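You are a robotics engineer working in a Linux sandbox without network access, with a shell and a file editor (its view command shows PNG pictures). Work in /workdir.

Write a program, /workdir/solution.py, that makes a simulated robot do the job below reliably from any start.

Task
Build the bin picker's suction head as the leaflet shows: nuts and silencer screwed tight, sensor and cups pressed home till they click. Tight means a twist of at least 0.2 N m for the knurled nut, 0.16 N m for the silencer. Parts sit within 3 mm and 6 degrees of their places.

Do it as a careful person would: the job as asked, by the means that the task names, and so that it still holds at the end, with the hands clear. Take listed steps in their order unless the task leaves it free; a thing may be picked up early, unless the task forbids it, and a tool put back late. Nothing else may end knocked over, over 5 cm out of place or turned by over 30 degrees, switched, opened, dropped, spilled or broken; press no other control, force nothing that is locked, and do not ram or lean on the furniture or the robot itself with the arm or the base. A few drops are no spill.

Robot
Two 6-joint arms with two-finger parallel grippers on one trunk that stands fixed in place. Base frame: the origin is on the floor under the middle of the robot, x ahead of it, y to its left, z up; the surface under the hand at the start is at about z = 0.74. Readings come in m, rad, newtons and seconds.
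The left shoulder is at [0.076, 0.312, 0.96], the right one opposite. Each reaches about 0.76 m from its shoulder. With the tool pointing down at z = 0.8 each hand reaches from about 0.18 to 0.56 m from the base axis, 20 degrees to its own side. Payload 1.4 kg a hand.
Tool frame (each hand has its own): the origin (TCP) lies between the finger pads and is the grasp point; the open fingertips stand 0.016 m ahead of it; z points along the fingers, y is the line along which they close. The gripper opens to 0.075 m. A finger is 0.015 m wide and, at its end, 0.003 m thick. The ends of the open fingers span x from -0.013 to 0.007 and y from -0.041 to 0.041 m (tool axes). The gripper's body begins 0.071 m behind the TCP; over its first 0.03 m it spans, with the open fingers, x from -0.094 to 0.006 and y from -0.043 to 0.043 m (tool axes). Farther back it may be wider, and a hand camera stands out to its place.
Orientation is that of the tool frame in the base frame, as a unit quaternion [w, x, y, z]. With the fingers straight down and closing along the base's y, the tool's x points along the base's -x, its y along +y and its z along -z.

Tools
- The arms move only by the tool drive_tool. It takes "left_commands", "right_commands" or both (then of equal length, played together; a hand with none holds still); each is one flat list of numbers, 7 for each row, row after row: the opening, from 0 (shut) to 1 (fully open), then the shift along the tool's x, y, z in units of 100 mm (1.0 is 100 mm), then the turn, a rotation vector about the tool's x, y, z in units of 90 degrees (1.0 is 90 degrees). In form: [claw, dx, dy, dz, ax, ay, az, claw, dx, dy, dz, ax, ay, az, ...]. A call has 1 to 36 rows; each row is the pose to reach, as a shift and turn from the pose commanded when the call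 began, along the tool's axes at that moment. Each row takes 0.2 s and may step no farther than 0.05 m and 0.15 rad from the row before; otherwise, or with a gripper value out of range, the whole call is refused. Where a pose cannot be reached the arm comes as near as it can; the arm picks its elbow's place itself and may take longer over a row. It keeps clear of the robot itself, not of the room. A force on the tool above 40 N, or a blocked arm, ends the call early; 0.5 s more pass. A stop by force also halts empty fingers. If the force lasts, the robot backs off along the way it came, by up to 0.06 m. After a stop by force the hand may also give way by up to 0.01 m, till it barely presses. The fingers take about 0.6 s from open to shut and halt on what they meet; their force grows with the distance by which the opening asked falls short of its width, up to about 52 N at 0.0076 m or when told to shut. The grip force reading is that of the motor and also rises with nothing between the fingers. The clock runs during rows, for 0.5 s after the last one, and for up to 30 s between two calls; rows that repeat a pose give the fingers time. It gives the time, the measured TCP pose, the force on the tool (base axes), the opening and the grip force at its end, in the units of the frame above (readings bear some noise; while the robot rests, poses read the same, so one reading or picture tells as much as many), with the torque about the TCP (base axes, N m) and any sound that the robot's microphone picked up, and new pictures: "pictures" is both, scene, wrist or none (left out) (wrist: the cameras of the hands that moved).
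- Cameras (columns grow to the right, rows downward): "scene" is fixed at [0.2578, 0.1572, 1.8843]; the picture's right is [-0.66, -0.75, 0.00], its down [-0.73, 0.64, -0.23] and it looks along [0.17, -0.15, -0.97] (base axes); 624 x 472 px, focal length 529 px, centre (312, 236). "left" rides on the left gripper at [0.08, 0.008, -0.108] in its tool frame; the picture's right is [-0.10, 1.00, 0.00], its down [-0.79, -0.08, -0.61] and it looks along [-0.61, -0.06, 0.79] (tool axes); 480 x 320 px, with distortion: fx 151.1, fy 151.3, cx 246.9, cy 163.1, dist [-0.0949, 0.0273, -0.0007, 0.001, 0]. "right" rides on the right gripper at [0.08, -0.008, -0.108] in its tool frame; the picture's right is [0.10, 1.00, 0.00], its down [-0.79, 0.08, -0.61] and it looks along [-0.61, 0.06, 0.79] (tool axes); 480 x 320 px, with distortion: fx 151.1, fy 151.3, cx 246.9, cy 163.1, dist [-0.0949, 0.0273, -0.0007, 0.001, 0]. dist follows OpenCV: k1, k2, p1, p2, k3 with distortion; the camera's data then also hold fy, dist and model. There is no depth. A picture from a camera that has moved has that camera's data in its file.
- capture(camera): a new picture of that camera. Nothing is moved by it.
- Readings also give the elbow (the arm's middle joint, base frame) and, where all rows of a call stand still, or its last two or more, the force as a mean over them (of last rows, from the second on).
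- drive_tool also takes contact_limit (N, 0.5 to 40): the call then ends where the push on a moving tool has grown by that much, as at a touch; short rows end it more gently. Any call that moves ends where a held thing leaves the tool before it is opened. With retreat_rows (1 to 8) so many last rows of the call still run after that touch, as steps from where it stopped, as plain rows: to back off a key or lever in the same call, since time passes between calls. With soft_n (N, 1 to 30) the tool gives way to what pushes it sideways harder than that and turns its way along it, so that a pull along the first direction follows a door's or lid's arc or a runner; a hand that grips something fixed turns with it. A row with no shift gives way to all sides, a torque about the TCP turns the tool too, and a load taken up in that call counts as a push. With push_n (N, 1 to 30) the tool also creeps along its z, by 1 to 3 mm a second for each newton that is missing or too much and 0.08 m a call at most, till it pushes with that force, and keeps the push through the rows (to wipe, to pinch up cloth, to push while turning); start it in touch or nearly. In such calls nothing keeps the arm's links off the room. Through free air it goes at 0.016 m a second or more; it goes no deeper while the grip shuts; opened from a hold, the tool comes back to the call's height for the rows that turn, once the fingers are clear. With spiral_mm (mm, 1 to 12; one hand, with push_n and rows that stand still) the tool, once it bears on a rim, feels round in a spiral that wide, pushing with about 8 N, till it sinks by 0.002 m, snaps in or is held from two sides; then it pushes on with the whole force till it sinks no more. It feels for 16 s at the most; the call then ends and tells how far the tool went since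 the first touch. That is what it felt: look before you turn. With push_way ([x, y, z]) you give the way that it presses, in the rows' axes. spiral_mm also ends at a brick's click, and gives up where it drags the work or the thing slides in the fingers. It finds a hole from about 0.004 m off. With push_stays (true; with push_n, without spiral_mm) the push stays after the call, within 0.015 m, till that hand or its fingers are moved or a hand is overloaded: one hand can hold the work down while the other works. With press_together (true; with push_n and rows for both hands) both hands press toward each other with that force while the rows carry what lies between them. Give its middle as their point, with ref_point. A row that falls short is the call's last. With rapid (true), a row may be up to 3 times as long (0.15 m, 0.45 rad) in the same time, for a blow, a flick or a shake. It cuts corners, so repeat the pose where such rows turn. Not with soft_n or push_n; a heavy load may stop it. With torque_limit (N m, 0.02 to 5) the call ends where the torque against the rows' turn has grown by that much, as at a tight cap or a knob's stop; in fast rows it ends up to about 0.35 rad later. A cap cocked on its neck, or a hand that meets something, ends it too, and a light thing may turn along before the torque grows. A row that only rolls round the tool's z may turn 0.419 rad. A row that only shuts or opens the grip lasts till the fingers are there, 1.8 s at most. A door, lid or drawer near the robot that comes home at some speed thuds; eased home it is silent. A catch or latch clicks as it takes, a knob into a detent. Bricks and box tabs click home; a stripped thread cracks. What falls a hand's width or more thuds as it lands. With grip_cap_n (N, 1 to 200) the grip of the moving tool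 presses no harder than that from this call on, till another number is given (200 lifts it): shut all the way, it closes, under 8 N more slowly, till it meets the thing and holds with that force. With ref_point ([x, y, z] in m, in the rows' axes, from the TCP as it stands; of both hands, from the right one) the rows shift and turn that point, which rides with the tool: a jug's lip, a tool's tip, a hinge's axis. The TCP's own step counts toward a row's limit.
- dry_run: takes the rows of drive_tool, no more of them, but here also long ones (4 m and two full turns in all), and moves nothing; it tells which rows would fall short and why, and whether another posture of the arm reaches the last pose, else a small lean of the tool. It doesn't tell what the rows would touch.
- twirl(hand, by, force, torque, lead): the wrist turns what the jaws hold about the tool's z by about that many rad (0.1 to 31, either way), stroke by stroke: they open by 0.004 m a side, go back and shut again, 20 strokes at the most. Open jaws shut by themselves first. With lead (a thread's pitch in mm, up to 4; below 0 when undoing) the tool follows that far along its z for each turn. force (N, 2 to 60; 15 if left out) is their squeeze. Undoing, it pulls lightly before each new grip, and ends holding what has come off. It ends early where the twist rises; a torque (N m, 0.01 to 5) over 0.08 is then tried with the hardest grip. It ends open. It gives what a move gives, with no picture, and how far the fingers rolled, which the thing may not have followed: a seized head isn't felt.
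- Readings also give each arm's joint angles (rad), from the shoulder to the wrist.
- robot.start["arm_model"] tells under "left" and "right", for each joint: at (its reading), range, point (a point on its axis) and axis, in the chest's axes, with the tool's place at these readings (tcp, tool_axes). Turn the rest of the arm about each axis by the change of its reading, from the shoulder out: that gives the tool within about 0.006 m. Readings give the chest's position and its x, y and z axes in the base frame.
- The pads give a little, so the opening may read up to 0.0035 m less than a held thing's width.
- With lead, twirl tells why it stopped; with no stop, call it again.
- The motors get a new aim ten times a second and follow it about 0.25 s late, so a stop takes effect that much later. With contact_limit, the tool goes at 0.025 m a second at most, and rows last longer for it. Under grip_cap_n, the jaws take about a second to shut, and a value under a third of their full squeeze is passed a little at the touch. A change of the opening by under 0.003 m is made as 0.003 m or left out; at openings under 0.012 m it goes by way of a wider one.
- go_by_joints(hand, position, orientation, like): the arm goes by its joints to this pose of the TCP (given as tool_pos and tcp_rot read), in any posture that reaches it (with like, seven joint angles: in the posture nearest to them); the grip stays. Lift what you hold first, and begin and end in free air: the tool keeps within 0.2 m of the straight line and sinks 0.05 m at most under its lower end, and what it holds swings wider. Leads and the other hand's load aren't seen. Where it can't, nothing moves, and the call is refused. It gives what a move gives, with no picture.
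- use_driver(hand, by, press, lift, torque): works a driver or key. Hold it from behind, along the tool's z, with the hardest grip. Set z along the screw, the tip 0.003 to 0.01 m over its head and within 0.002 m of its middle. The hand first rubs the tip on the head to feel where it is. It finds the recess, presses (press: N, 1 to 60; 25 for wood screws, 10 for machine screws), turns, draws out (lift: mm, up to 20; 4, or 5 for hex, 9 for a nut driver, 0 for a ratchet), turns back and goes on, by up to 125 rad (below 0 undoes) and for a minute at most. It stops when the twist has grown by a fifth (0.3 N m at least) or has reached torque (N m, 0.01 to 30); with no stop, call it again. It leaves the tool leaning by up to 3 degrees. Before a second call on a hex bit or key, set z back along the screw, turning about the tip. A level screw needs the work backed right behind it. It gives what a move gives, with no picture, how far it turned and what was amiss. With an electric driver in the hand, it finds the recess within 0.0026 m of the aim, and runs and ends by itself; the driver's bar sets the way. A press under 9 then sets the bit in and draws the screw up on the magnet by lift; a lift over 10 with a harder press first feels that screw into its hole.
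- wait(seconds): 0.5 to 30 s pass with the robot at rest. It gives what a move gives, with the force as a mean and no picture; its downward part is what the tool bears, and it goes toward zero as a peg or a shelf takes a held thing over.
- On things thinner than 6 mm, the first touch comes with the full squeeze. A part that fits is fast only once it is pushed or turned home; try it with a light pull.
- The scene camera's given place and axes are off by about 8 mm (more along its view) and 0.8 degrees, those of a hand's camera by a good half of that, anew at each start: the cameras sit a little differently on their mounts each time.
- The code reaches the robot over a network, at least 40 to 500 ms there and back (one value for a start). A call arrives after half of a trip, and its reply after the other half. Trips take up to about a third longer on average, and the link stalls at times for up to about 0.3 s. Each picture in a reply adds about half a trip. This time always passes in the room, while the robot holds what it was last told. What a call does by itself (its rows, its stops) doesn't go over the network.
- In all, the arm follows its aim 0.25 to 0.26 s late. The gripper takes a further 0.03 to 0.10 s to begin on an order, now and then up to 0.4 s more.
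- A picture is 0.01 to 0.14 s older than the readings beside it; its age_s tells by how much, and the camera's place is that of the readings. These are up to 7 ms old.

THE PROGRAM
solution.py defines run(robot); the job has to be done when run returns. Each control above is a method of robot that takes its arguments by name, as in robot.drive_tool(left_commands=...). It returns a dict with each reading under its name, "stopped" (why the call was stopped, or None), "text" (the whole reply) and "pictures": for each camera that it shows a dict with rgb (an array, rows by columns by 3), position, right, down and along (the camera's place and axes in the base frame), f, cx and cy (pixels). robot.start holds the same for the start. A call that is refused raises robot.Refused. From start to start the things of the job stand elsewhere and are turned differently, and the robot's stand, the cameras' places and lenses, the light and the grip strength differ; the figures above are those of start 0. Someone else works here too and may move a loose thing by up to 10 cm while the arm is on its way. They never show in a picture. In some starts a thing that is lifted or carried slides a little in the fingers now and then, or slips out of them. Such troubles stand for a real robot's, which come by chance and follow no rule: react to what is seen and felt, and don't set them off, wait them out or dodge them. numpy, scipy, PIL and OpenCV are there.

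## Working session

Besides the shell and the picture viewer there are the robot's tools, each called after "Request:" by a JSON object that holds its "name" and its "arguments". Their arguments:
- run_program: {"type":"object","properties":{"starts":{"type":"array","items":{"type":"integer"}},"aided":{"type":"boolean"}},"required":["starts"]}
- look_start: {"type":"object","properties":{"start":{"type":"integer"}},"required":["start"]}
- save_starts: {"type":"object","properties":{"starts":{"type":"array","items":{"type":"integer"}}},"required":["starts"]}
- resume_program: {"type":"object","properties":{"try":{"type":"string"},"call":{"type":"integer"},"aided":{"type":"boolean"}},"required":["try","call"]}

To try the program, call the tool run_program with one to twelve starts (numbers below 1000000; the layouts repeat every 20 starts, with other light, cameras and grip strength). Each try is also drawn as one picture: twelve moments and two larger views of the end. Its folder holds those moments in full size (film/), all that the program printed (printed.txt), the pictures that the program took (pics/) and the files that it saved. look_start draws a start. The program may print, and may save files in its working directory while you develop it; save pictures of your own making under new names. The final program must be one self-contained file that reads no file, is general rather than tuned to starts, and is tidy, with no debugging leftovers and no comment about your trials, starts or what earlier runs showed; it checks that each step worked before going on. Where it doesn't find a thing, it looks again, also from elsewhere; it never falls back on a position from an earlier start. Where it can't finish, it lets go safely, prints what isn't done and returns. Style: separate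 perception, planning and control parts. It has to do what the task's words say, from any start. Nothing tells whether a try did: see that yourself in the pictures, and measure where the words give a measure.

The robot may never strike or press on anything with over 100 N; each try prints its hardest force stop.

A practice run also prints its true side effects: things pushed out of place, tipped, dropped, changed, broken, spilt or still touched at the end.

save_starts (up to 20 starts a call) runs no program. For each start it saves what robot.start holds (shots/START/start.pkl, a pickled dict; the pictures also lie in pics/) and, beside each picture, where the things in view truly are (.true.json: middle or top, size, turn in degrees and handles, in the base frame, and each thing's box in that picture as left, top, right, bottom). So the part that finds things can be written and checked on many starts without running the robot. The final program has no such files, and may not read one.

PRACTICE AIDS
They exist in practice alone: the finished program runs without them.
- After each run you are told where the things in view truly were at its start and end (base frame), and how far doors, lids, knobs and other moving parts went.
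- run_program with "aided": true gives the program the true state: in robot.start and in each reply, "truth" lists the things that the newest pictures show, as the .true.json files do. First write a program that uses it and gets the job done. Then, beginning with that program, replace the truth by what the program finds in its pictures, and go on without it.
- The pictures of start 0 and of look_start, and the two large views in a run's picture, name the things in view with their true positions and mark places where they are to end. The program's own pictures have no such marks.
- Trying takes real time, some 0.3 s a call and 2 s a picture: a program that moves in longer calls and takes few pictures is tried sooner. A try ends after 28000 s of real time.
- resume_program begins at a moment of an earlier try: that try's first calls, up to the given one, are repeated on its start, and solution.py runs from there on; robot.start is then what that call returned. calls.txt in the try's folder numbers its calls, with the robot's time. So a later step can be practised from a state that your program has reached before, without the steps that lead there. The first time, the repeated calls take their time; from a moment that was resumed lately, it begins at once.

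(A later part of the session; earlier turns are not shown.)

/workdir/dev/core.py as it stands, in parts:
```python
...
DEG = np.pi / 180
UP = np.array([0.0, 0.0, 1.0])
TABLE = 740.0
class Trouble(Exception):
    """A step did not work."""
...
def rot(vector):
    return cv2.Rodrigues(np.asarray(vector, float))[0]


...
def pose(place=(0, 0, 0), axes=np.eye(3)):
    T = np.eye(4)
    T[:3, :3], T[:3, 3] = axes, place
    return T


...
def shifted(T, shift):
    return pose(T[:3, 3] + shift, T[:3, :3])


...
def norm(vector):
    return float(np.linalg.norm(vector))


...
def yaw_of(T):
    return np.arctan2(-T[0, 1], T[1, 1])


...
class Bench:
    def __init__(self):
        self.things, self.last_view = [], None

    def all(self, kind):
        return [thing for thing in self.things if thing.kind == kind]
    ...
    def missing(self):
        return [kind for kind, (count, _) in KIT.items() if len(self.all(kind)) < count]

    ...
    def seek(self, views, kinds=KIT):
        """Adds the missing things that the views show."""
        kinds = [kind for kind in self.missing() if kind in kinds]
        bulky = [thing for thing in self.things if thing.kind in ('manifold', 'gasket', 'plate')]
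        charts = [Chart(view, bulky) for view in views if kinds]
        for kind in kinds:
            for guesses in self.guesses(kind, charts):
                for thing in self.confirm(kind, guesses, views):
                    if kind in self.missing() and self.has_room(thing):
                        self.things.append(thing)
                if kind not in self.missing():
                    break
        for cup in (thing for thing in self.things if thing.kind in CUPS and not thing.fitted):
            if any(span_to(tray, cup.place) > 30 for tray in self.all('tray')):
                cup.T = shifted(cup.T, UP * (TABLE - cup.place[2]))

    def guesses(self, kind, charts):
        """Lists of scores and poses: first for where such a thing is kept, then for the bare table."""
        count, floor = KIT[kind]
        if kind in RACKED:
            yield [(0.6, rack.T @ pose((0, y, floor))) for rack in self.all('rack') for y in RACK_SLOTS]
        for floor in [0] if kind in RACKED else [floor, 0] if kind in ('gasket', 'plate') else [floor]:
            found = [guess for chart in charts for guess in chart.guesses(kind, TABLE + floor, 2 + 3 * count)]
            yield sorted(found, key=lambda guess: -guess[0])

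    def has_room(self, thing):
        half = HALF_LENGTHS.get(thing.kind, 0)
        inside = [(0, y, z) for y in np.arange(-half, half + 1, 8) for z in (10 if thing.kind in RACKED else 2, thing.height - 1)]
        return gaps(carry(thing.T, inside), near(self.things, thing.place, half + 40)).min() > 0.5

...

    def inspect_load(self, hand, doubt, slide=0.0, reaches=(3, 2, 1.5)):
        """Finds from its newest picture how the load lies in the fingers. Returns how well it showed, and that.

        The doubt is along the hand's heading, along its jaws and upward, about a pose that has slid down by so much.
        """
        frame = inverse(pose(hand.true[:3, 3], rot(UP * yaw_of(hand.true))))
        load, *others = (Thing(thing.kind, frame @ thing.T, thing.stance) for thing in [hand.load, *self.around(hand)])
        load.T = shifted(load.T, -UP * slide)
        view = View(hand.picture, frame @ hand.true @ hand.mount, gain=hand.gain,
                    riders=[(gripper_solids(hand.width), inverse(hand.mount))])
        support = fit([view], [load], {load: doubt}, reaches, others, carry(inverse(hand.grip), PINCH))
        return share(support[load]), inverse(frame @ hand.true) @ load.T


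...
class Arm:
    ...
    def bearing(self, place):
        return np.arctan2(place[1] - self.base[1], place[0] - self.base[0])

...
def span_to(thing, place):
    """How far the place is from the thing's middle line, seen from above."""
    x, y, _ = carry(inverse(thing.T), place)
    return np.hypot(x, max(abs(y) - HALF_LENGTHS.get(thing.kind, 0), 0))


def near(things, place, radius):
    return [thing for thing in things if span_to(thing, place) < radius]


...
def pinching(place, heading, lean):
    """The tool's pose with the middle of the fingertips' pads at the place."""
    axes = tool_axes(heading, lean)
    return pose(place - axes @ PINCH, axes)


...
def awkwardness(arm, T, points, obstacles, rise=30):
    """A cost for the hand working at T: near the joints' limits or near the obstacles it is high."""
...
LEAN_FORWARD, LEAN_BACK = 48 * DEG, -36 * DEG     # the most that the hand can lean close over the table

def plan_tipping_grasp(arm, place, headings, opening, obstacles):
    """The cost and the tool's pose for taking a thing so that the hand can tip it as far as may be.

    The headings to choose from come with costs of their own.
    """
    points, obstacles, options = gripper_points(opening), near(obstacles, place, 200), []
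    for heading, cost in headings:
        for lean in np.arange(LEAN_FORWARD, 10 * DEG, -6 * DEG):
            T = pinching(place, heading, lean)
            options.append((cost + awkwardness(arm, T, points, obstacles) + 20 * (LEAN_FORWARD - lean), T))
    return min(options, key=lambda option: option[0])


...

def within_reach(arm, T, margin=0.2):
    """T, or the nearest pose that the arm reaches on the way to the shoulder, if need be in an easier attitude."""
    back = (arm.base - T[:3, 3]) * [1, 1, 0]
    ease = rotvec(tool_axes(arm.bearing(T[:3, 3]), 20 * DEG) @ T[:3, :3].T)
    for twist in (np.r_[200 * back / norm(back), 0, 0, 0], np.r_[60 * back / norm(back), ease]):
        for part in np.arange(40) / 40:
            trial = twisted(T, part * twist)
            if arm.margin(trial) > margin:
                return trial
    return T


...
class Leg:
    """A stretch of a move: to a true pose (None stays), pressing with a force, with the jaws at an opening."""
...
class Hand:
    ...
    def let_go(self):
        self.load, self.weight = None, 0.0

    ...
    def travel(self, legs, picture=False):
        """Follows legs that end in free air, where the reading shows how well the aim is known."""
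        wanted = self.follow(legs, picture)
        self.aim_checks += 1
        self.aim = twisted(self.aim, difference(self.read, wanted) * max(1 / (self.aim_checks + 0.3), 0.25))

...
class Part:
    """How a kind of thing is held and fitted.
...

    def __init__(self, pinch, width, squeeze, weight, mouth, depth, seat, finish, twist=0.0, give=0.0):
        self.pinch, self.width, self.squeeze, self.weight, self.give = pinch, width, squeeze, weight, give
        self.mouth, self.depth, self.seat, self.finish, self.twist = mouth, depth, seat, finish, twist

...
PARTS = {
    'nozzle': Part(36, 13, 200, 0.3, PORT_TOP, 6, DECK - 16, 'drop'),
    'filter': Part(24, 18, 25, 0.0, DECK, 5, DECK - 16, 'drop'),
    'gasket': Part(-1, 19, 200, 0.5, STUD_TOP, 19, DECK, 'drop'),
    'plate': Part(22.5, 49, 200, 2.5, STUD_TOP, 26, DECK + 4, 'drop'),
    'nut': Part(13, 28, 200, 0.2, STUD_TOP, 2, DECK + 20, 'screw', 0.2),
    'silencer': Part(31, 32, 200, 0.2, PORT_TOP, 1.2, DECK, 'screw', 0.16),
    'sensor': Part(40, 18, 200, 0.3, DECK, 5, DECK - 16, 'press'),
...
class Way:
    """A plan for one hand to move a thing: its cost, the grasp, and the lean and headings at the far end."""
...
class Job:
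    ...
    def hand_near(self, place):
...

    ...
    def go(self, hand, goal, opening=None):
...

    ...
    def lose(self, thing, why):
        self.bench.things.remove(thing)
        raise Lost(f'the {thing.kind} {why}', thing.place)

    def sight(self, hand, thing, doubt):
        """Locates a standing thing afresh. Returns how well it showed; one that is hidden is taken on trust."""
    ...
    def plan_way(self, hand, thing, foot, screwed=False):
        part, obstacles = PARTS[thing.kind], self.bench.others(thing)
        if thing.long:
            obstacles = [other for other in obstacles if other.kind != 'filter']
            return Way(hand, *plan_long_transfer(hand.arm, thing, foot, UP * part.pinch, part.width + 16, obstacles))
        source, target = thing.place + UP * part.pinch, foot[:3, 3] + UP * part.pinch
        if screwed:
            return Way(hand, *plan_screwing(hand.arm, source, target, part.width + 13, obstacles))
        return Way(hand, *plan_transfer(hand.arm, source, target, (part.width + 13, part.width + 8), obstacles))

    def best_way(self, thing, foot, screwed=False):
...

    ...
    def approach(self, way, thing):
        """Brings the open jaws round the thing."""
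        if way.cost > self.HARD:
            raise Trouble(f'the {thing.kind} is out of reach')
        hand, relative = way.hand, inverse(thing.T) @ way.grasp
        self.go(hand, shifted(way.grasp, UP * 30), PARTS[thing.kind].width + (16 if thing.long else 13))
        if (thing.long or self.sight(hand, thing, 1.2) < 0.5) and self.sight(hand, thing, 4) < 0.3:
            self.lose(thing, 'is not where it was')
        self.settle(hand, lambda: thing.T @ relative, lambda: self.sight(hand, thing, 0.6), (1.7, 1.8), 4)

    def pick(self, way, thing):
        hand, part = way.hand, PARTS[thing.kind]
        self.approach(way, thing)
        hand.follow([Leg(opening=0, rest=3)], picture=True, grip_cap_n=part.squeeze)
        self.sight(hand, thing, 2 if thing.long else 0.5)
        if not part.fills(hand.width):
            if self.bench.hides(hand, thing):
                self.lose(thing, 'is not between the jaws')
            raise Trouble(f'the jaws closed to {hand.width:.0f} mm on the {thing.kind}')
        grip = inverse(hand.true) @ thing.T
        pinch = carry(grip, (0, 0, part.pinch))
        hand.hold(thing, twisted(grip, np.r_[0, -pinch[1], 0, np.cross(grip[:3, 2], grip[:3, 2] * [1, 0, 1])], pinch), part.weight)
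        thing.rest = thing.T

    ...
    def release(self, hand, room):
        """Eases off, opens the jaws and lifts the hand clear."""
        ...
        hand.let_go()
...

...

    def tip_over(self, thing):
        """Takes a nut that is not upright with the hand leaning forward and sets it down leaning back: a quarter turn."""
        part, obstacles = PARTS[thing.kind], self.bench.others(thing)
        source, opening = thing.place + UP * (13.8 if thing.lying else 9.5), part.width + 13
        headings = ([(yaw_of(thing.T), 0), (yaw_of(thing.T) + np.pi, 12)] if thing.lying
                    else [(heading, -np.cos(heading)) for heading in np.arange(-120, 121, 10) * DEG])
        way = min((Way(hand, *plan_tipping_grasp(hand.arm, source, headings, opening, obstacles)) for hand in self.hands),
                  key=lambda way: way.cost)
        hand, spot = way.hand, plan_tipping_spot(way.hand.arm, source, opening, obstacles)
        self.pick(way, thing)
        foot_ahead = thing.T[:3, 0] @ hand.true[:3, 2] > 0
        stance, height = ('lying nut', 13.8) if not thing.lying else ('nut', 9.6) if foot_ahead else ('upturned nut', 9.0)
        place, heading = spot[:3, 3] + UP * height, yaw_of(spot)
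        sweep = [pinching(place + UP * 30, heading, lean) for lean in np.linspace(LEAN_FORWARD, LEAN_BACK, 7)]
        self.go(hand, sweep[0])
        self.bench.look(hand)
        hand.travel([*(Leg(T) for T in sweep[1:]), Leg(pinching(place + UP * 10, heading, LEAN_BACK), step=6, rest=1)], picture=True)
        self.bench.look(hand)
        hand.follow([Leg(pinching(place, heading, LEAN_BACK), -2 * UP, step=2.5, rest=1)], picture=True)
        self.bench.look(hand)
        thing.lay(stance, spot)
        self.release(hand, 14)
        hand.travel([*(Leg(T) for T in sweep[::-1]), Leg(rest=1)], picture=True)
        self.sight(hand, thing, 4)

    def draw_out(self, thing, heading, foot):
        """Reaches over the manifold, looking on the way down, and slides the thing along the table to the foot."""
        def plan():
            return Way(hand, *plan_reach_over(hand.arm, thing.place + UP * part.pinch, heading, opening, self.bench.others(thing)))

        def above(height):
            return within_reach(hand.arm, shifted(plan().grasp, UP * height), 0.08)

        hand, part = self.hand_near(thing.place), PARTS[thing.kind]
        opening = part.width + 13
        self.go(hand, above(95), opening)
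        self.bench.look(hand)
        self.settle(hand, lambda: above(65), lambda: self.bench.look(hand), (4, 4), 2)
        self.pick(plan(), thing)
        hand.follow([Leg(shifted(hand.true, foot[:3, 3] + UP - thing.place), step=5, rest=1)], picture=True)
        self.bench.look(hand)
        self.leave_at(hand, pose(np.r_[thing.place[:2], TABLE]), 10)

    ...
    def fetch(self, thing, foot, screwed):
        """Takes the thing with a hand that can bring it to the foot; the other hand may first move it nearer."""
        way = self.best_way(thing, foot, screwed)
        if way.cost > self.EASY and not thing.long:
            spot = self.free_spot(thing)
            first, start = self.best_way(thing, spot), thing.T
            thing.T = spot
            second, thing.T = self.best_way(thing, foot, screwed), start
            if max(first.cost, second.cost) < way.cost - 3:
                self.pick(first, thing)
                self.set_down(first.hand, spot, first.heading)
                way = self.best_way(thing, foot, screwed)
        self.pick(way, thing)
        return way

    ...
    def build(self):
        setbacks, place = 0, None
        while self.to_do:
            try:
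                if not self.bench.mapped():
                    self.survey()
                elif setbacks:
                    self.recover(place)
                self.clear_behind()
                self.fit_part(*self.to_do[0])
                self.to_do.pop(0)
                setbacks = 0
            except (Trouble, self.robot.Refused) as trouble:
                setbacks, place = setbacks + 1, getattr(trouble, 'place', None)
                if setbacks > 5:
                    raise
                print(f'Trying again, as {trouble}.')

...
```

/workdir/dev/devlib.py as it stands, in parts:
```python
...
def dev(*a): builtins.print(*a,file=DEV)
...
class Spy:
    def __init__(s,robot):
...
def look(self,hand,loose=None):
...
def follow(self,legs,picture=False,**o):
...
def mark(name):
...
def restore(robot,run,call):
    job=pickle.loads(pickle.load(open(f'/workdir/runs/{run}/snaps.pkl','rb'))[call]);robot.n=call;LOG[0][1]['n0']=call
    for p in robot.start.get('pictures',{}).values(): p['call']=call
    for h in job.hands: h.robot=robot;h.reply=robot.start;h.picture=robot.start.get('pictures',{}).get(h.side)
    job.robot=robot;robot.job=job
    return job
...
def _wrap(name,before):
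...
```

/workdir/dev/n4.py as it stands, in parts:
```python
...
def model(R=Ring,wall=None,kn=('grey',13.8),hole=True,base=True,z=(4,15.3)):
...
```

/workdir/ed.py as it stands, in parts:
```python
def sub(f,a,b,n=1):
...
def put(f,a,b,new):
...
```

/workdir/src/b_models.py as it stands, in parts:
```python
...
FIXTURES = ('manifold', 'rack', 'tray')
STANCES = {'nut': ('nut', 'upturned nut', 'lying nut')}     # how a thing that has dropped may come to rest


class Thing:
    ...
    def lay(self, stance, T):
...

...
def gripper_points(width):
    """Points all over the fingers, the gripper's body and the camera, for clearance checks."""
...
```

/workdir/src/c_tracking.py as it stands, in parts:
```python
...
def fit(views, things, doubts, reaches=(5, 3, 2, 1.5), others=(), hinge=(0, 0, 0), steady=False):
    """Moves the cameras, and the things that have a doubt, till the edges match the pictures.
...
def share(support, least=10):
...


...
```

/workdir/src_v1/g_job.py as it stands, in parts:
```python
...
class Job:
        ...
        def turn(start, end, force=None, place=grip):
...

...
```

```bash
cd /workdir; cp -r src src_v3; cat > /tmp/e1.py <<'EOF'
import sys; sys.path.insert(0,'/workdir')
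from ed import *
sub('b',"""STANCES = {'nut': ('nut', 'upturned nut', 'lying nut')}     # how a thing that has dropped may come to rest
""","""# How a nut that has dropped may come to rest, and the way that its collar then points in its model.
STANCES = {'nut': (0, 0, -1), 'upturned nut': (0, 0, 1), 'lying nut': (1, 0, 0)}
""")
sub('d',"""        self.things, self.last_view = [], None
""","""        self.things, self.last_view = [], None
        self.dropped = set()    # the kinds of which one has fallen
""")
sub('d',"""                if kind not in self.missing():
                    break
        for cup""","""                if kind not in self.missing():
                    break
        if 'nut' in self.dropped:
            self.seek_lying(charts, views)
        for cup""")
sub('d',"""    def guesses(self, kind, charts):""","""    def seek_lying(self, charts, views):
        guesses = [guess for chart in charts for guess in chart.guesses('lying nut', TABLE, 8)]
        for score, T in sorted(guesses, key=lambda guess: -guess[0]):
            if score > 0.3 and 'nut' in self.missing() and self.has_room(Thing('nut', T, 'lying nut')):
                shown, nut = self.fit_stance(T[:3, 3], views, ['lying nut'])
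                if shown > 0.5 and shown + score > 1.15:
                    self.things.append(nut)

    def fit_stance(self, place, views, stances, but=None):
        \"\"\"How well the views show a nut near the place, in the one of the stances that suits them best, and that nut.\"\"\"
        others, found = near(self.others(but), place, 200), []
        for stance in stances:
            for yaw in np.arange(0, 360, 45) * DEG if stance == 'lying nut' else [0]:
                nut = Thing('nut', pose(place, rot(UP * yaw)), stance)
                support = fit(views, [nut], {nut: (6, 6, 0.8, 0, 0, 0.3 * nut.lying)}, (6, 4, 2.5, 1.5), others, steady=True)
                nut.T = shifted(nut.T, UP * (place[2] - nut.place[2]))
                found.append((share(support[nut], 35), nut))
        return max(found, key=lambda pair: pair[0])

    def guesses(self, kind, charts):""")
sub('d',"""    def inspect_load(""","""    def rests_otherwise(self, hand, nut, shown):
        \"\"\"Whether the hand's newest picture shows the nut better in another stance, which it is then given.\"\"\"
        if self.last_view.picture is not hand.picture:
            return False
        better, other = self.fit_stance(nut.place, [self.last_view], STANCES, nut)
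        same = other.stance == nut.stance and not (nut.lying and other.T[:3, 0] @ nut.T[:3, 0] < 0.95)
        if same or better < max(shown + 0.05, 0.5):
            return False
        nut.lay(other.stance, other.T)
        return True

    def inspect_load(""")
sub('g',"""    def __init__(self, pinch, width, squeeze, weight, mouth, depth, seat, finish, twist=0.0, give=0.0):""",
"""    def __init__(self, pinch, width, squeeze, weight, mouth=None, depth=None, seat=None, finish=None, twist=0.0, give=0.0):""")
sub('g',"""    'silencer': Part(31""","""    'upturned nut': Part(9.5, 28, 200, 0.2),
    'lying nut': Part(13.8, 28, 200, 0.2, give=12),
    'silencer': Part(31""")
sub('g',"""        part, obstacles = PARTS[thing.kind], self.bench.others(thing)
        if thing.long:""","""        part, obstacles = PARTS[thing.stance], self.bench.others(thing)
        if thing.long:""")
sub('g',"""        if (thing.long or self.sight(hand, thing, 1.2) < 0.5) and self.sight(hand, thing, 4) < 0.3:
            self.lose(thing, 'is not where it was')
""","""        shown = 0 if thing.long else self.sight(hand, thing, 1.2)
        if shown < 0.5:
            shown = self.sight(hand, thing, 4)
        if thing.kind == 'nut' and not thing.fitted and self.bench.rests_otherwise(hand, thing, shown):
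            raise Trouble(f'from near by it shows as {thing.stance}')
        if shown < 0.3:
            self.lose(thing, 'is not where it was')
""")
sub('g',"""        hand, part = way.hand, PARTS[thing.kind]
        self.approach(way, thing)""","""        hand, part = way.hand, PARTS[thing.stance]
        self.approach(way, thing)""")
sub('g',"""        hand, part = self.hand_near(thing.place), PARTS[thing.kind]""","""        hand, part = self.hand_near(thing.place), PARTS[thing.stance]""")
put('g',"    def tip_over(","    def draw_out(",'''    def tip_over(self, nut):
        """Takes the nut with the hand leaning forward and sets it down leaning back, which gives it a quarter turn."""
        part, obstacles = PARTS[nut.stance], self.bench.others(nut)
        source, opening = nut.place + UP * part.pinch, part.width + 13
        way = min((Way(hand, *plan_tipping_grasp(hand.arm, nut, source, opening, obstacles)) for hand in self.hands),
                  key=lambda way: way.cost)
        hand, (spot, heading) = way.hand, plan_tipping_spot(way.hand.arm, source, opening, obstacles)
        self.pick(way, nut)
        stance, T = resting(nut, pinching(spot, heading, LEAN_BACK) @ hand.grip, spot)
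        place = spot + UP * (13.8 if stance == 'lying nut' else 9.5)
        sweep = [Leg(pinching(place + UP * 30, heading, lean)) for lean in np.linspace(LEAN_FORWARD, LEAN_BACK, 7)]
        self.go(hand, sweep[0].goal)
        self.bench.look(hand)
        hand.travel([*sweep[1:], Leg(pinching(place + UP * 10, heading, LEAN_BACK), step=6, rest=1)])
        hand.follow([Leg(pinching(place, heading, LEAN_BACK), -2 * UP, step=2.5, rest=1)])
        nut.lay(stance, T)
        self.release(hand, 14)
        hand.travel([*sweep[::-1], Leg(rest=1)], picture=True)
        self.bench.rests_otherwise(hand, nut, self.sight(hand, nut, 4))

    def stand_up(self, nut):
        for _ in range(4):
            self.tip_over(nut)
            if nut.upright:
                return
        raise Trouble('the nut does not stand up')

''')
sub('g',"""        way = self.best_way(thing, foot, screwed)
        if way.cost > self.EASY and not thing.long:""","""        if not thing.upright:
            self.stand_up(thing)
        way = self.best_way(thing, foot, screwed)
        if way.cost > self.EASY and not thing.long:""")
sub('g',"""            self.bench.things.remove(thing)
            hand.let_go()
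""","""            self.bench.things.remove(thing)
            self.bench.dropped.add(thing.kind)
            hand.let_go()
""")
sub('g',"if setbacks > 5:","if setbacks > 9:")
put('e',"def plan_tipping_grasp(","def within_reach(",'''def plan_tipping_grasp(arm, nut, place, opening, obstacles):
    """The cost and the tool's pose for taking a nut so that tipping it back brings its collar down as far as may be."""
    points, obstacles, options = gripper_points(opening), near(obstacles, place, 200), []
    headings = ([(yaw_of(nut.T) + turn * DEG, cost) for turn, cost in ((0, 0), (180, 12), (90, 15), (-90, 15))] if nut.lying
                else [(heading, -np.cos(heading)) for heading in np.arange(-120, 121, 10) * DEG])
    for heading, cost in headings:
        for lean in np.arange(LEAN_FORWARD, 10 * DEG, -6 * DEG):
            T = pinching(place, heading, lean)
            options.append((cost + awkwardness(arm, T, points, obstacles) + 20 * (LEAN_FORWARD - lean), T))
    return min(options, key=lambda option: option[0])


def plan_tipping_spot(arm, place, opening, obstacles):
    """A clear spot near the place, and a heading at which the hand can lean both ways over it."""
    points, side, options = gripper_points(opening), np.sign(arm.base[1]), []
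    for x in range(345, 406, 30):
        for y in range(0, 251, 25):
            spot = np.array([x, side * y, TABLE])
            crowding = sum(max(70 - span_to(thing, spot), 0) for thing in obstacles)
            for swing in np.array([-85, -75, -65, 55, 65, 75, 85]) * DEG:
                heading = arm.bearing(spot) + side * swing
                cost = max(awkwardness(arm, pinching(spot + UP * 12, heading, lean), points, near(obstacles, spot, 200))
                           for lean in (LEAN_FORWARD, LEAN_BACK))
                options.append((cost + crowding - 3 * np.cos(heading) + norm(spot - place) / 200, spot, heading))
    return min(options, key=lambda option: option[0])[1:]


def resting(nut, T, spot):
    """The stance and the pose in which the nut comes to rest at the spot when it is let go turned like T."""
    x, y, z = T[:3, :3] @ STANCES[nut.stance]
    return 'nut' if z < -0.7 else 'upturned nut' if z > 0.7 else 'lying nut', pose(spot, rot(UP * np.arctan2(y, x)))


''')
sub('d',"""    def __init__(self):
        self.things, self.last_view""","""    def __init__(self):
        self.things, self.last_view""")
EOF
python3 /tmp/e1.py; cat >> dev/devlib.py <<'EOF'
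def _bs(b,d): b.__dict__.update(d);b.__dict__.setdefault('dropped',set())
Bench.__setstate__=_bs
_fs=Bench.fit_stance
def fs(self,place,views,stances,but=None):
    r=_fs(self,place,views,stances,but);dev(f'      stance {r[1].stance} {r[0]:.2f} {r[1].place} yaw={yaw_of(r[1].T)/DEG:.0f}');return r
Bench.fit_stance=fs
_wrap('tip_over',lambda s,t:mark(f'tip {t.stance}'))
EOF
grep -n "########\|!!!!" runs/033_start113/dev.txt | tail -12;  grep -n "########\|!!!!" runs/033_start116/dev.txt | tail -14; cat build.py
```

```text
950:!!!! [890] Trying again, as the nut does not get tight.
951:######## recover (None,) call 890 t=2013 cpu=81 real=2353
952:######## fit ('nut', -104) call 891 t=2016 cpu=81 real=2357
1316:!!!! [1253] Trying again, as the nut does not get tight.
1317:######## recover (None,) call 1253 t=2739 cpu=91 real=3171
1318:######## fit ('nut', -104) call 1254 t=2742 cpu=91 real=3173
1683:!!!! [1617] Trying again, as the nut does not get tight.
1684:######## recover (None,) call 1617 t=3465 cpu=101 real=4267
1685:######## fit ('nut', -104) call 1618 t=3468 cpu=101 real=4273
1688:!!!! [1619] Stopped, as the nut is not where it was.
1690:!!!! [1620] Not done: nut at -104 mm along the manifold, silencer at 160 mm along the manifold, sensor at -160 mm along the manifold, small cup at -20 mm along the manifold, small cup at 20 mm along the manifold, large cup at -60 mm along the manifold, large cup at 60 mm along the manifold
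1691:######## end call 1620 t=3476 cpu=102 real=4286
592:######## fit ('nut', -104) call 522 t=1218 cpu=63 real=1607
911:!!!! [839] Trying again, as the nut does not get tight.
912:######## recover (None,) call 839 t=1834 cpu=71 real=2253
913:######## fit ('nut', -104) call 840 t=1836 cpu=71 real=2256
1232:!!!! [1157] Trying again, as the nut does not get tight.
1233:######## recover (None,) call 1157 t=2450 cpu=78 real=3018
1234:######## fit ('nut', -104) call 1158 t=2453 cpu=78 real=3022
1237:!!!! [1159] Trying again, as the nut is not where it was.
1238:######## recover (array([617.0, -106.2, 824.0]),) call 1159 t=2456 cpu=79 real=3026
1257:!!!! [1177] Trying again, as the nut cannot be found.
1258:######## recover (None,) call 1177 t=2527 cpu=103 real=3095
1282:!!!! [1200] Stopped, as the nut cannot be found.
1284:!!!! [1201] Not done: nut at -104 mm along the manifold, silencer at 160 mm along the manifold, sensor at -160 mm along the manifold, small cup at -20 mm along the manifold, small cup at 20 mm along the manifold, large cup at -60 mm along the manifold, large cup at 60 mm along the manifold
1285:######## end call 1201 t=2617 cpu=124 real=3170
import sys,glob,os
os.chdir('/workdir')
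parts=[open(f).read() for f in sorted(glob.glob('src/[a-z]_*.py'))]
core=''.join(parts).rstrip('\n')+'\n'
open('dev/core.py','w').write(core)
tail=''.join('\n\n'+open(f'dev/{t}.py').read() for t in sys.argv[1:])
open('solution.py','w').write(core+tail)
compile(core+tail,'solution.py','exec');print(len(core.splitlines()),'lines',sys.argv[1:])
```

```bash
cd /workdir; grep -n "########\|!!!!" runs/033_start113/dev.txt | sed -n 7,16p;  grep -n "########\|!!!!" runs/033_start116/dev.txt | sed -n 7,18p; cat > dev/r1.py <<'EOF'
RESUME=('033_start113',157)
_restore=restore
def restore(robot,run,call):
    job=_restore(robot,run,call);job.bench.dropped.add('nut');return job
EOF
python3 build.py devlib r1
```

```text
95:######## fit ('plate', 0) call 62 t=207 cpu=37 real=380
116:######## fit ('nut', 104) call 74 t=240 cpu=40 real=426
199:######## fit ('nut', -104) call 152 t=504 cpu=48 real=715
207:!!!! [157] Trying again, as the right arm was stopped: stopped in row 9 (right hand): the held thing left the tool; the commanded pose is now the measured one.
208:######## recover (None,) call 157 t=524 cpu=52 real=738
211:######## fit ('nut', -104) call 159 t=533 cpu=53 real=750
584:!!!! [527] Trying again, as the nut does not get tight.
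585:######## recover (None,) call 527 t=1281 cpu=67 real=1595
586:######## fit ('nut', -104) call 528 t=1284 cpu=67 real=1597
950:!!!! [890] Trying again, as the nut does not get tight.
111:######## fit ('plate', 0) call 72 t=226 cpu=40 real=410
136:######## fit ('nut', 104) call 87 t=262 cpu=43 real=462
145:!!!! [93] Trying again, as the left arm was stopped: stopped in row 7 (left hand): the held thing left the tool; the commanded pose is now the measured one.
146:######## recover (None,) call 93 t=276 cpu=45 real=481
148:######## fit ('nut', 104) call 94 t=279 cpu=46 real=486
257:######## fit ('nut', -104) call 195 t=576 cpu=53 real=844
590:!!!! [521] Trying again, as the nut does not get tight.
591:######## recover (None,) call 521 t=1216 cpu=63 real=1604
592:######## fit ('nut', -104) call 522 t=1218 cpu=63 real=1607
911:!!!! [839] Trying again, as the nut does not get tight.
912:######## recover (None,) call 839 t=1834 cpu=71 real=2253
913:######## fit ('nut', -104) call 840 t=1836 cpu=71 real=2256
1792 lines ['devlib', 'r1']
```

Request:
{"name": "resume_program", "arguments": {"try": "033_start113", "call": 157, "aided": true}}

```text
start 113: the program ran to its end; ended at 552 s after 8 calls; force stops 0; side effects: none; picture: runs/039_start113/film.png
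truly, at the start (base frame, m): filter cartridge middle [0.476, -0.18, 0.757], turned -90.0 degrees; filter cartridge middle [0.476, -0.264, 0.757], turned -90.0 degrees; filter cartridge middle [0.476, -0.306, 0.757], turned -90.0 degrees; filter cartridge middle [0.476, -0.39, 0.757], turned -90.0 degrees; ejector nozzle middle [0.476, -0.222, 0.764], turned -90.0 degrees; gasket middle [0.581, -0.305, 0.756], turned -90.0 degrees; cup plate middle [0.581, 0.405, 0.769], turned -90.0 degrees; knurled nut middle [0.452, 0.097, 0.748], turned -59.0 degrees; knurled nut middle [0.456, 0.222, 0.748], turned -84.0 degrees; silencer middle [0.486, -0.025, 0.758], turned -120.0 degrees; proximity sensor middle [0.476, -0.348, 0.766], turned -90.0 degrees; large suction cup middle [0.476, 0.478, 0.763], turned -90.0 degrees; small suction cup middle [0.476, 0.416, 0.763], turned -90.0 degrees; small suction cup middle [0.476, 0.292, 0.763], turned -90.0 degrees; large suction cup middle [0.476, 0.354, 0.763], turned -90.0 degrees
truly, at the end (base frame, m): ejector nozzle middle [0.566, 0.21, 0.808], turned -48.0 degrees; gasket middle [0.566, 0.049, 0.806], turned -90.0 degrees; cup plate middle [0.566, 0.05, 0.823], turned -90.0 degrees; knurled nut middle [0.566, -0.054, 0.839], turned -83.0 degrees; knurled nut middle [0.566, 0.154, 0.832], turned -113.0 degrees; silencer middle [0.486, -0.025, 0.758], turned -120.0 degrees; proximity sensor middle [0.476, -0.348, 0.766], turned -90.0 degrees; large suction cup middle [0.476, 0.478, 0.763], turned -90.0 degrees; small suction cup middle [0.476, 0.416, 0.763], turned -90.0 degrees; small suction cup middle [0.476, 0.292, 0.763], turned -90.0 degrees; large suction cup middle [0.476, 0.354, 0.763], turned -90.0 degrees
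[158] Trying again, as the nut is not where it was.
Traceback (most recent call last):
  File "solution.py", line 1912, in build
    try: _build(self)
         ~~~~~~^^^^^^
  File "solution.py", line 1761, in build
    self.recover(place)
    ~~~~~~~~~~~~^^^^^^^
  File "solution.py", line 1900, in g
    def g(self,*a,**k): before(self,*a,**k);return f(self,*a,**k)
                                                   ~^^^^^^^^^^^^^
  File "solution.py", line 1750, in recover
    slipped = self.free(hand)
  File "solution.py", line 1742, in free
    self.set_down(hand, thing.rest if thing.long else self.free_spot(thing), None if thing.long else yaw_of(hand.true))
    ~~~~~~~~~~~~~^^^^^^^^^^^^^^^^^^^^^^^^^^^^^^^^^^^^^^^^^^^^^^^^^^^^^^^^^^^^^^^^^^^^^^^^^^^^^^^^^^^^^^^^^^^^^^^^^^^^^^
  File "solution.py", line 1490, in set_down
    self.leave_at(hand, foot, 16 if thing.long else 20)
    ~~~~~~~~~~~~~^^^^^^^^^^^^^^^^^^^^^^^^^^^^^^^^^^^^^^
  File "solution.py", line 1496, in leave_at
    if self.sight(hand, thing, 4) < 0.3:
       ~~~~~~~~~~^^^^^^^^^^^^^^^^
  File "solution.py", line 1397, in sight
    shown = self.bench.look(hand, {thing: (doubt, doubt, 0.8, 0, 0, doubt * (0.006 * thing.long + 0.06 * thing.lying))}).get(thing, 0)
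            ~~~~~~~~~~~~~~~^^^^^^^^^^^^^^^^^^^^^^^^^^^^^^^^^^^^^^^^^^^^^^^^^^^^^^^^^^^^^^^^^^^^^^^^^^^^^^^^^^^^^^^^^^^^^
  File "solution.py", line 1841, in look
    pred=hand.true;rec=state(self,hand);rec['loose']={self.things.index(t):d for t,d in (loose or {}).items()};LOOKS.append(rec)
                                                      ~~~~~~~~~~~~~~~~~^^^
ValueError: <core.Thing object at 0x7f910518b230> is not in list
[164] Stopped, as <core.Thing object at 0x7f910518b230> is not in list.
[165] Not done: nut at -104 mm along the manifold, silencer at 160 mm along the manifold, sensor at -160 mm along the manifold, small cup at -20 mm along the manifold, small cup at 20 mm along the manifold, large cup at -60 mm along the manifold, large cup at 60 mm along the manifold
```

```bash
cd /workdir; head -12 runs/039_start113/dev.txt | cut -c1-220; sed -i "s/RESUME=.*/RESUME=('033_start116',195)/" dev/r1.py; python3 build.py devlib r1
```

```text
######## fit ('nut', -104) call 157 t=526 cpu=0 real=0
---- pick nut [453.2 97.6 851.0] r c=4.7 ln=42 h=45>[76, -24]
[158] r move q=0.80 sur=[0.7 -1.0 0.1] nut:0.20 w=40.6 F=[-0.8 -0.7 -0.6] Mz=0.03 off=[115.5 -146.5 11.2] [-0.2 0.1 -19.1] TRUE=[566 -54 839] 0/-83 e-t=[0.0 -0.6 60.0]
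[158] r move q=0.80 sur=[-0.0 -0.0 -0.1] nut:0.20 w=40.6 F=[-0.8 -0.7 -0.6] Mz=0.03 off=[115.5 -146.5 11.1] [-0.1 0.1 -19.1] TRUE=[566 -54 839] 0/-83 e-t=[-0.0 -0.6 60.0]
      stance lying nut 0.26 [572.2 -50.8 891.3] yaw=98
!!!! [158] Trying again, as the nut is not where it was.
######## recover (array([568.8, -51.3, 891.3]),) call 158 t=529 cpu=2 real=5
[159] r free w=40.6 F=[-2.1 -0.7 0.3] Mz=-0.03 off=[23.2 -34.5 8.2] [0.2 -0.7 -4.2]
[160] r move q=0.79 sur=[-1.4 -0.5 1.6]  w=40.6 F=[-0.1 1.4 0.8] Mz=0.00 off=[12.7 -14.5 -1.7] [-0.5 1.4 -2.5] TRUE=[566 -54 839] 0/-83 e-t=[-155.6 39.1 -73.1]
      load q=0.35 moved=[0.0 -0.0 2.8] [-0.0 0.0 0.0] foot=[412.2 -14.9 761.0] rv=[-0.8 1.2 -25.7] e-t=[-155.6 39.1 -70.3]
[161] r settle q=0.89 sur=[0.2 0.5 -0.8]  w=40.6 F=[-0.9 -1.3 -1.1] Mz=0.03 off=[8.4 -10.1 -3.2] [-0.3 -0.1 -2.0] TRUE=[566 -54 839] 0/-83 e-t=[-159.4 43.6 -88.6]
      load q=0.31 moved=[0.0 -0.0 3.7] [0.0 -0.0 0.0] foot=[408.5 -10.4 746.4] rv=[-0.3 -0.2 -25.3] e-t=[-159.4 43.6 -84.9]
1792 lines ['devlib', 'r1']
```

Request:
{"name": "resume_program", "arguments": {"try": "033_start116", "call": 195, "aided": true}}

```text
start 116: the program ran to its end; ended at 1341 s after 261 calls; force stops 0; side effects: none; picture: runs/040_start116/film.png
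truly, at the start (base frame, m): filter cartridge middle [0.526, -0.23, 0.757], turned -90.0 degrees; filter cartridge middle [0.526, -0.314, 0.757], turned -90.0 degrees; filter cartridge middle [0.526, -0.356, 0.757], turned -90.0 degrees; filter cartridge middle [0.526, -0.44, 0.757], turned -90.0 degrees; ejector nozzle middle [0.526, -0.272, 0.764], turned -90.0 degrees; gasket middle [0.631, -0.355, 0.756], turned -90.0 degrees; cup plate middle [0.631, 0.355, 0.769], turned -90.0 degrees; knurled nut middle [0.477, 0.108, 0.748], turned -96.0 degrees; knurled nut middle [0.497, 0.057, 0.748], turned -103.0 degrees; silencer middle [0.57, -0.175, 0.758], turned -108.0 degrees; proximity sensor middle [0.526, -0.398, 0.766], turned -90.0 degrees; large suction cup middle [0.526, 0.428, 0.763], turned -90.0 degrees; small suction cup middle [0.526, 0.366, 0.763], turned -90.0 degrees; small suction cup middle [0.526, 0.242, 0.763], turned -90.0 degrees; large suction cup middle [0.526, 0.304, 0.763], turned -90.0 degrees
truly, at the end (base frame, m): gasket middle [0.615, -0.001, 0.806], turned -90.0 degrees; cup plate middle [0.616, -0.001, 0.823], turned -90.0 degrees; knurled nut middle [0.616, -0.104, 0.832], turned 108.0 degrees; knurled nut middle [0.616, 0.104, 0.832], turned -118.0 degrees; silencer middle [0.616, 0.16, 0.822], turned -54.0 degrees; proximity sensor middle [0.616, -0.16, 0.81], turned -64.0 degrees; large suction cup middle [0.616, 0.059, 0.845], turned -149.0 degrees; small suction cup middle [0.616, 0.019, 0.845], turned -135.0 degrees; small suction cup middle [0.616, -0.021, 0.845], turned -113.0 degrees; large suction cup middle [0.616, -0.061, 0.845], turned -144.0 degrees
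[197] Trying again, as from near by it shows as upturned nut.
[456] The suction head is built.
```

```bash
cd /workdir; head -60 runs/040_start116/dev.txt | cut -c1-200
```

```text
######## fit ('nut', -104) call 195 t=576 cpu=0 real=0
---- pick nut [445.9 45.4 740.0] r c=5.6 ln=42 h=42>[59, -21]
[196] l move w=35.6 F=[0.2 0.3 -0.7] Mz=0.01 off=[2.2 0.4 -1.3] [-0.0 -0.1 0.4]
[197] r move q=0.80 sur=[-1.6 -1.5 -0.3] nut:0.61 w=40.8 F=[-2.2 -1.9 2.1] Mz=0.01 off=[-2.2 -4.3 -3.5] [-0.8 1.2 0.0] TRUE=[445  46 748] 180/49 e-t=[-2.7 -0.0 -1.7]
      stance upturned nut 0.84 [447.5 48.3 740.0] yaw=-0
!!!! [197] Trying again, as from near by it shows as upturned nut.
######## recover (None,) call 197 t=586 cpu=1 real=11
######## fit ('nut', -104) call 197 t=586 cpu=1 real=11
######## tip upturned nut call 197 t=586 cpu=1 real=11
---- pick nut [447.5 48.3 740.0] l c=0.9 ln=48 h=-0>
[198] r move w=40.8 F=[-0.2 -0.3 0.8] Mz=0.02 off=[-1.5 -1.7 -1.6] [0.1 -0.1 -0.2]
[199] l move q=0.91 sur=[-0.1 2.4 -1.2] nut:0.94 w=40.6 F=[-1.1 1.1 1.5] Mz=0.00 off=[-3.0 4.3 -2.7] [0.5 0.8 -1.0] TRUE=[445  46 748] 180/49 e-t=[-0.1 2.2 -0.5]
      stance upturned nut 0.88 [445.9 47.2 740.0] yaw=-0
[200] l settle q=0.69 sur=[-0.5 1.4 0.7] nut:0.58 w=40.6 F=[0.4 0.7 0.9] Mz=-0.06 off=[2.7 -0.9 4.0] [-0.6 -0.0 0.1] TRUE=[445  46 748] 180/49 e-t=[0.0 2.1 0.8]
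[201] l settle q=0.67 sur=[-0.1 0.2 0.2] nut:0.70 w=40.6 F=[-0.8 0.4 0.8] Mz=-0.01 off=[0.0 1.0 1.2] [0.2 -0.0 0.1] TRUE=[445  46 748] 180/49 e-t=[0.0 1.7 -0.1]
[202] l pick q=0.69 sur=[-0.2 -1.1 0.1] nut:0.61 w=25.8 F=[0.6 -0.4 0.6] Mz=-0.05 TRUE=[445  47 748] 180/49 e-t=[0.0 0.6 0.0]
[203] l move q=0.82 sur=[-0.4 1.8 -4.7]  w=25.8 F=[0.3 0.0 0.2] Mz=-0.02 off=[-0.7 2.5 -6.3] [0.1 -0.4 0.6] TRUE=[344  51 776] 179/83 e-t=[-1.8 2.2 -1.2]
[204] l tip_over w=25.8 F=[-7.0 3.2 2.6] Mz=0.05 off=[0.1 -1.4 -1.2] [0.1 -0.5 -0.2]
[205] l tip_over w=25.8 F=[0.0 -0.3 2.5] Mz=-0.04 off=[0.9 0.1 -0.9] [0.2 -0.4 -0.3]
[207] l tip_over q=0.87 sur=[1.0 0.1 -1.0] nut:0.69 w=40.8 F=[-1.0 2.2 0.7] Mz=0.02 off=[0.8 -0.3 0.9] [-0.1 -0.2 -0.3] TRUE=[347  49 754] 90/125 e-t=[-5.2 -1.3 -0.7]
      stance lying nut 0.71 [343.7 47.1 740.0] yaw=34
######## tip lying nut call 207 t=620 cpu=5 real=59
---- pick nut [344.0 47.2 740.0] l c=0.0 ln=48 h=33>
[208] l move q=0.86 sur=[-1.4 -0.7 1.4] nut:0.73 w=40.8 F=[-2.3 4.1 2.2] Mz=0.01 off=[-2.1 1.4 0.2] [0.2 0.4 0.1] TRUE=[347  49 754] 90/125 e-t=[-5.2 -1.5 -0.4]
      stance lying nut 0.71 [343.7 47.1 740.0] yaw=34
[209] l settle q=0.69 sur=[0.4 -0.2 -1.4] nut:0.69 w=40.8 F=[0.7 0.7 1.5] Mz=0.04 off=[0.5 -0.4 -0.8] [0.2 -0.1 0.1] TRUE=[347  49 754] 90/125 e-t=[-5.3 -1.5 -0.6]
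[210] l pick q=0.69 sur=[0.1 0.9 0.0] nut:0.61 w=25.8 F=[-0.0 -0.2 0.7] Mz=0.02 TRUE=[347  48 753] 90/123 e-t=[-5.3 -0.5 0.0]
[211] l move q=0.85 sur=[-1.0 1.5 -2.0]  w=25.8 F=[-0.3 0.0 -0.1] Mz=0.00 off=[-0.9 1.0 -1.0] [-0.1 -0.5 -0.4] TRUE=[347  50 780] 90/125 e-t=[-5.8 0.9 -0.6]
[212] l tip_over w=25.6 F=[0.2 0.4 1.3] Mz=-0.01 off=[2.4 -0.8 0.2] [-0.1 -0.6 0.1]
[213] l tip_over w=25.6 F=[4.4 -2.0 0.9] Mz=-0.02 off=[1.6 -0.1 1.4] [0.0 -0.3 -0.2]
[215] l tip_over q=0.87 sur=[1.8 -0.4 0.6] nut:0.83 w=40.8 F=[-0.8 2.7 0.6] Mz=-0.03 off=[1.1 -1.3 1.6] [-0.3 0.4 0.3] TRUE=[349  49 748] 0/166 e-t=[-4.5 -0.5 -1.0]
      stance nut 0.85 [347.0 48.0 740.0] yaw=-0
---- pick nut [346.7 47.9 740.0] r c=5.5 ln=42 h=51>[59, -21]
[216] l move w=40.8 F=[-2.1 -0.9 -1.3] Mz=0.02 off=[0.6 -1.1 2.2] [-0.0 -0.0 0.1]
[217] r move q=0.89 sur=[-2.4 -0.1 -4.4] nut:0.81 w=40.8 F=[-1.4 -1.1 2.0] Mz=0.01 off=[-2.6 -1.9 -5.7] [-0.5 -1.0 -0.3] TRUE=[349  49 748] 0/166 e-t=[-4.2 -0.5 -0.5]
      stance nut 0.81 [347.4 48.6 740.0] yaw=-0
[218] r settle q=0.79 sur=[-0.0 0.0 -0.9] nut:0.75 w=40.8 F=[-0.6 -1.5 0.4] Mz=-0.01 off=[2.7 1.4 -0.1] [0.1 -0.3 -0.0] TRUE=[349  49 748] 0/166 e-t=[-4.1 -0.5 -0.6]
[219] r settle q=0.85 sur=[0.6 0.0 -0.3] nut:0.72 w=40.8 F=[-0.1 0.5 -1.1] Mz=0.02 off=[-0.6 -2.2 -1.9] [-0.5 0.5 -0.3] TRUE=[349  49 748] 0/166 e-t=[-4.0 -0.4 -0.4]
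[220] r settle q=0.77 sur=[-0.1 -0.3 -0.2] nut:0.75 w=40.8 F=[-0.4 -0.5 -1.9] Mz=-0.03 off=[0.5 -0.5 -0.5] [0.1 -0.1 0.1] TRUE=[349  49 748] 0/166 e-t=[-3.8 -0.4 -0.6]
[221] r pick q=0.81 sur=[1.2 -0.3 -1.0] nut:0.45 w=26.2 F=[0.8 0.8 -0.3] Mz=-0.01 TRUE=[349  49 748] 0/166 e-t=[-3.9 -0.4 -0.8]
[222] r move q=0.88 sur=[-0.4 0.5 0.1]  w=26.2 F=[-2.2 -0.2 -0.8] Mz=-0.03 off=[-0.8 0.5 4.1] [0.1 -0.6 0.2] TRUE=[ 617 -103  865] 1/134 e-t=[-2.2 -0.9 0.8]
      load q=0.55 moved=[-0.0 0.0 -0.7] [-0.0 0.0 -0.0] foot=[616.4 -105.6 857.4] rv=[0.1 -0.5 5.3] e-t=[-2.2 -0.9 0.1]
[223] r settle q=0.89 sur=[-0.3 -0.5 -0.1]  w=26.2 F=[-1.1 -0.1 0.3] Mz=-0.04 off=[-0.1 -0.4 -2.5] [-0.1 0.1 -0.2] TRUE=[ 618 -104  845] 0/134 e-t=[-2.6 -1.0 0.2]
      load q=0.70 moved=[-0.0 0.0 0.2] [-0.0 0.0 -0.0] foot=[616.9 -106.7 837.8] rv=[-0.1 0.1 4.9] e-t=[-2.6 -0.9 0.4]
[224] r enter q=0.92 sur=[0.7 -0.2 1.1]  w=26.2 F=[-4.2 -0.7 3.2] Mz=0.02 off=[-1.8 -0.7 0.6] [-0.3 0.5 0.1] TRUE=[ 616 -104  839] 0/134 e-t=[-2.4 -1.3 1.2]
      load q=0.57 moved=[-0.0 0.0 -0.0] [-0.0 0.0 0.0] foot=[615.0 -107.1 832.5] rv=[-0.3 0.5 5.2] e-t=[-2.4 -1.3 1.2]
[225] r start_thread q=1.00 sur=[0.5 -0.7 0.3]  w=26.4 F=[-6.2 -3.8 2.7] Mz=0.09 off=[-1.4 0.1 -0.1] [0.3 0.4 0.5] TRUE=[ 616 -104  839] 0/94 e-t=[-2.5 -0.0 1.0]
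[226] r go_back q=0.79 sur=[0.8 0.0 0.3] nut:0.56 w=39.2 F=[-5.1 -1.1 0.2] Mz=-0.01 off=[0.7 0.3 2.0] [0.6 0.1 -0.1] TRUE=[ 616 -104  839] 0/94 e-t=[-0.5 -0.5 -0.0]
[227] r screw_down w=26.4 F=[-4.8 -3.6 2.4] Mz=0.03 off=[0.6 0.0 1.5] [-0.0 -0.3 0.1]
[228] r go_back w=39.4 F=[-9.7 -1.6 -0.3] Mz=-0.01 off=[0.6 0.4 1.8] [0.3 -0.1 -0.1]
[229] r screw_down w=26.0 F=[-4.6 -3.1 2.4] Mz=0.10 off=[0.7 0.2 1.1] [0.1 -0.2 -0.1]
[230] r go_back w=39.0 F=[0.5 0.1 -0.1] Mz=0.02 off=[1.2 0.5 -0.4] [0.4 -0.2 0.1]
[231] r screw_down w=26.4 F=[-8.3 -5.4 2.0] Mz=0.08 off=[0.6 0.9 0.6] [0.1 0.1 0.3]
[232] r go_back w=39.2 F=[-6.7 -1.1 -0.2] Mz=0.03 off=[1.6 1.0 2.2] [0.2 -0.4 0.2]
[233] r screw_down w=26.4 F=[-7.2 -4.6 2.0] Mz=0.07 off=[1.2 0.3 2.2] [-0.0 -0.3 0.2]
[234] r go_back q=0.79 sur=[0.1 0.6 -0.2] nut:0.58 w=39.4 F=[-9.2 -1.6 -0.2] Mz=-0.01 off=[0.5 1.1 0.9] [0.4 -0.3 0.1] TRUE=[ 616 -104  838] 0/133 e-t=[-0.5 -0.5 0.0]
[235] r screw_down w=26.0 F=[-9.2 -5.7 1.9] Mz=0.06 off=[0.6 0.6 0.8] [0.1 0.1 0.1]
[236] r go_back w=39.0 F=[-8.2 -1.3 0.1] Mz=-0.01 off=[1.2 0.6 2.0] [0.4 -0.3 -0.2]
[237] r screw_down w=26.4 F=[-5.8 -3.9 -0.2] Mz=0.07 off=[0.9 0.3 3.3] [0.1 -0.2 -0.1]
[238] r go_back w=39.2 F=[-2.5 -0.3 0.2] Mz=-0.03 off=[0.7 1.6 2.2] [0.5 -0.1 0.2]
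```

```bash
cd /workdir; python3 build.py devlib; du -sh runs; df -h /workdir | tail -1
```

```text
1792 lines ['devlib']
2.8G	runs
/dev/vda        252G  4.7G   77G   6% /
```

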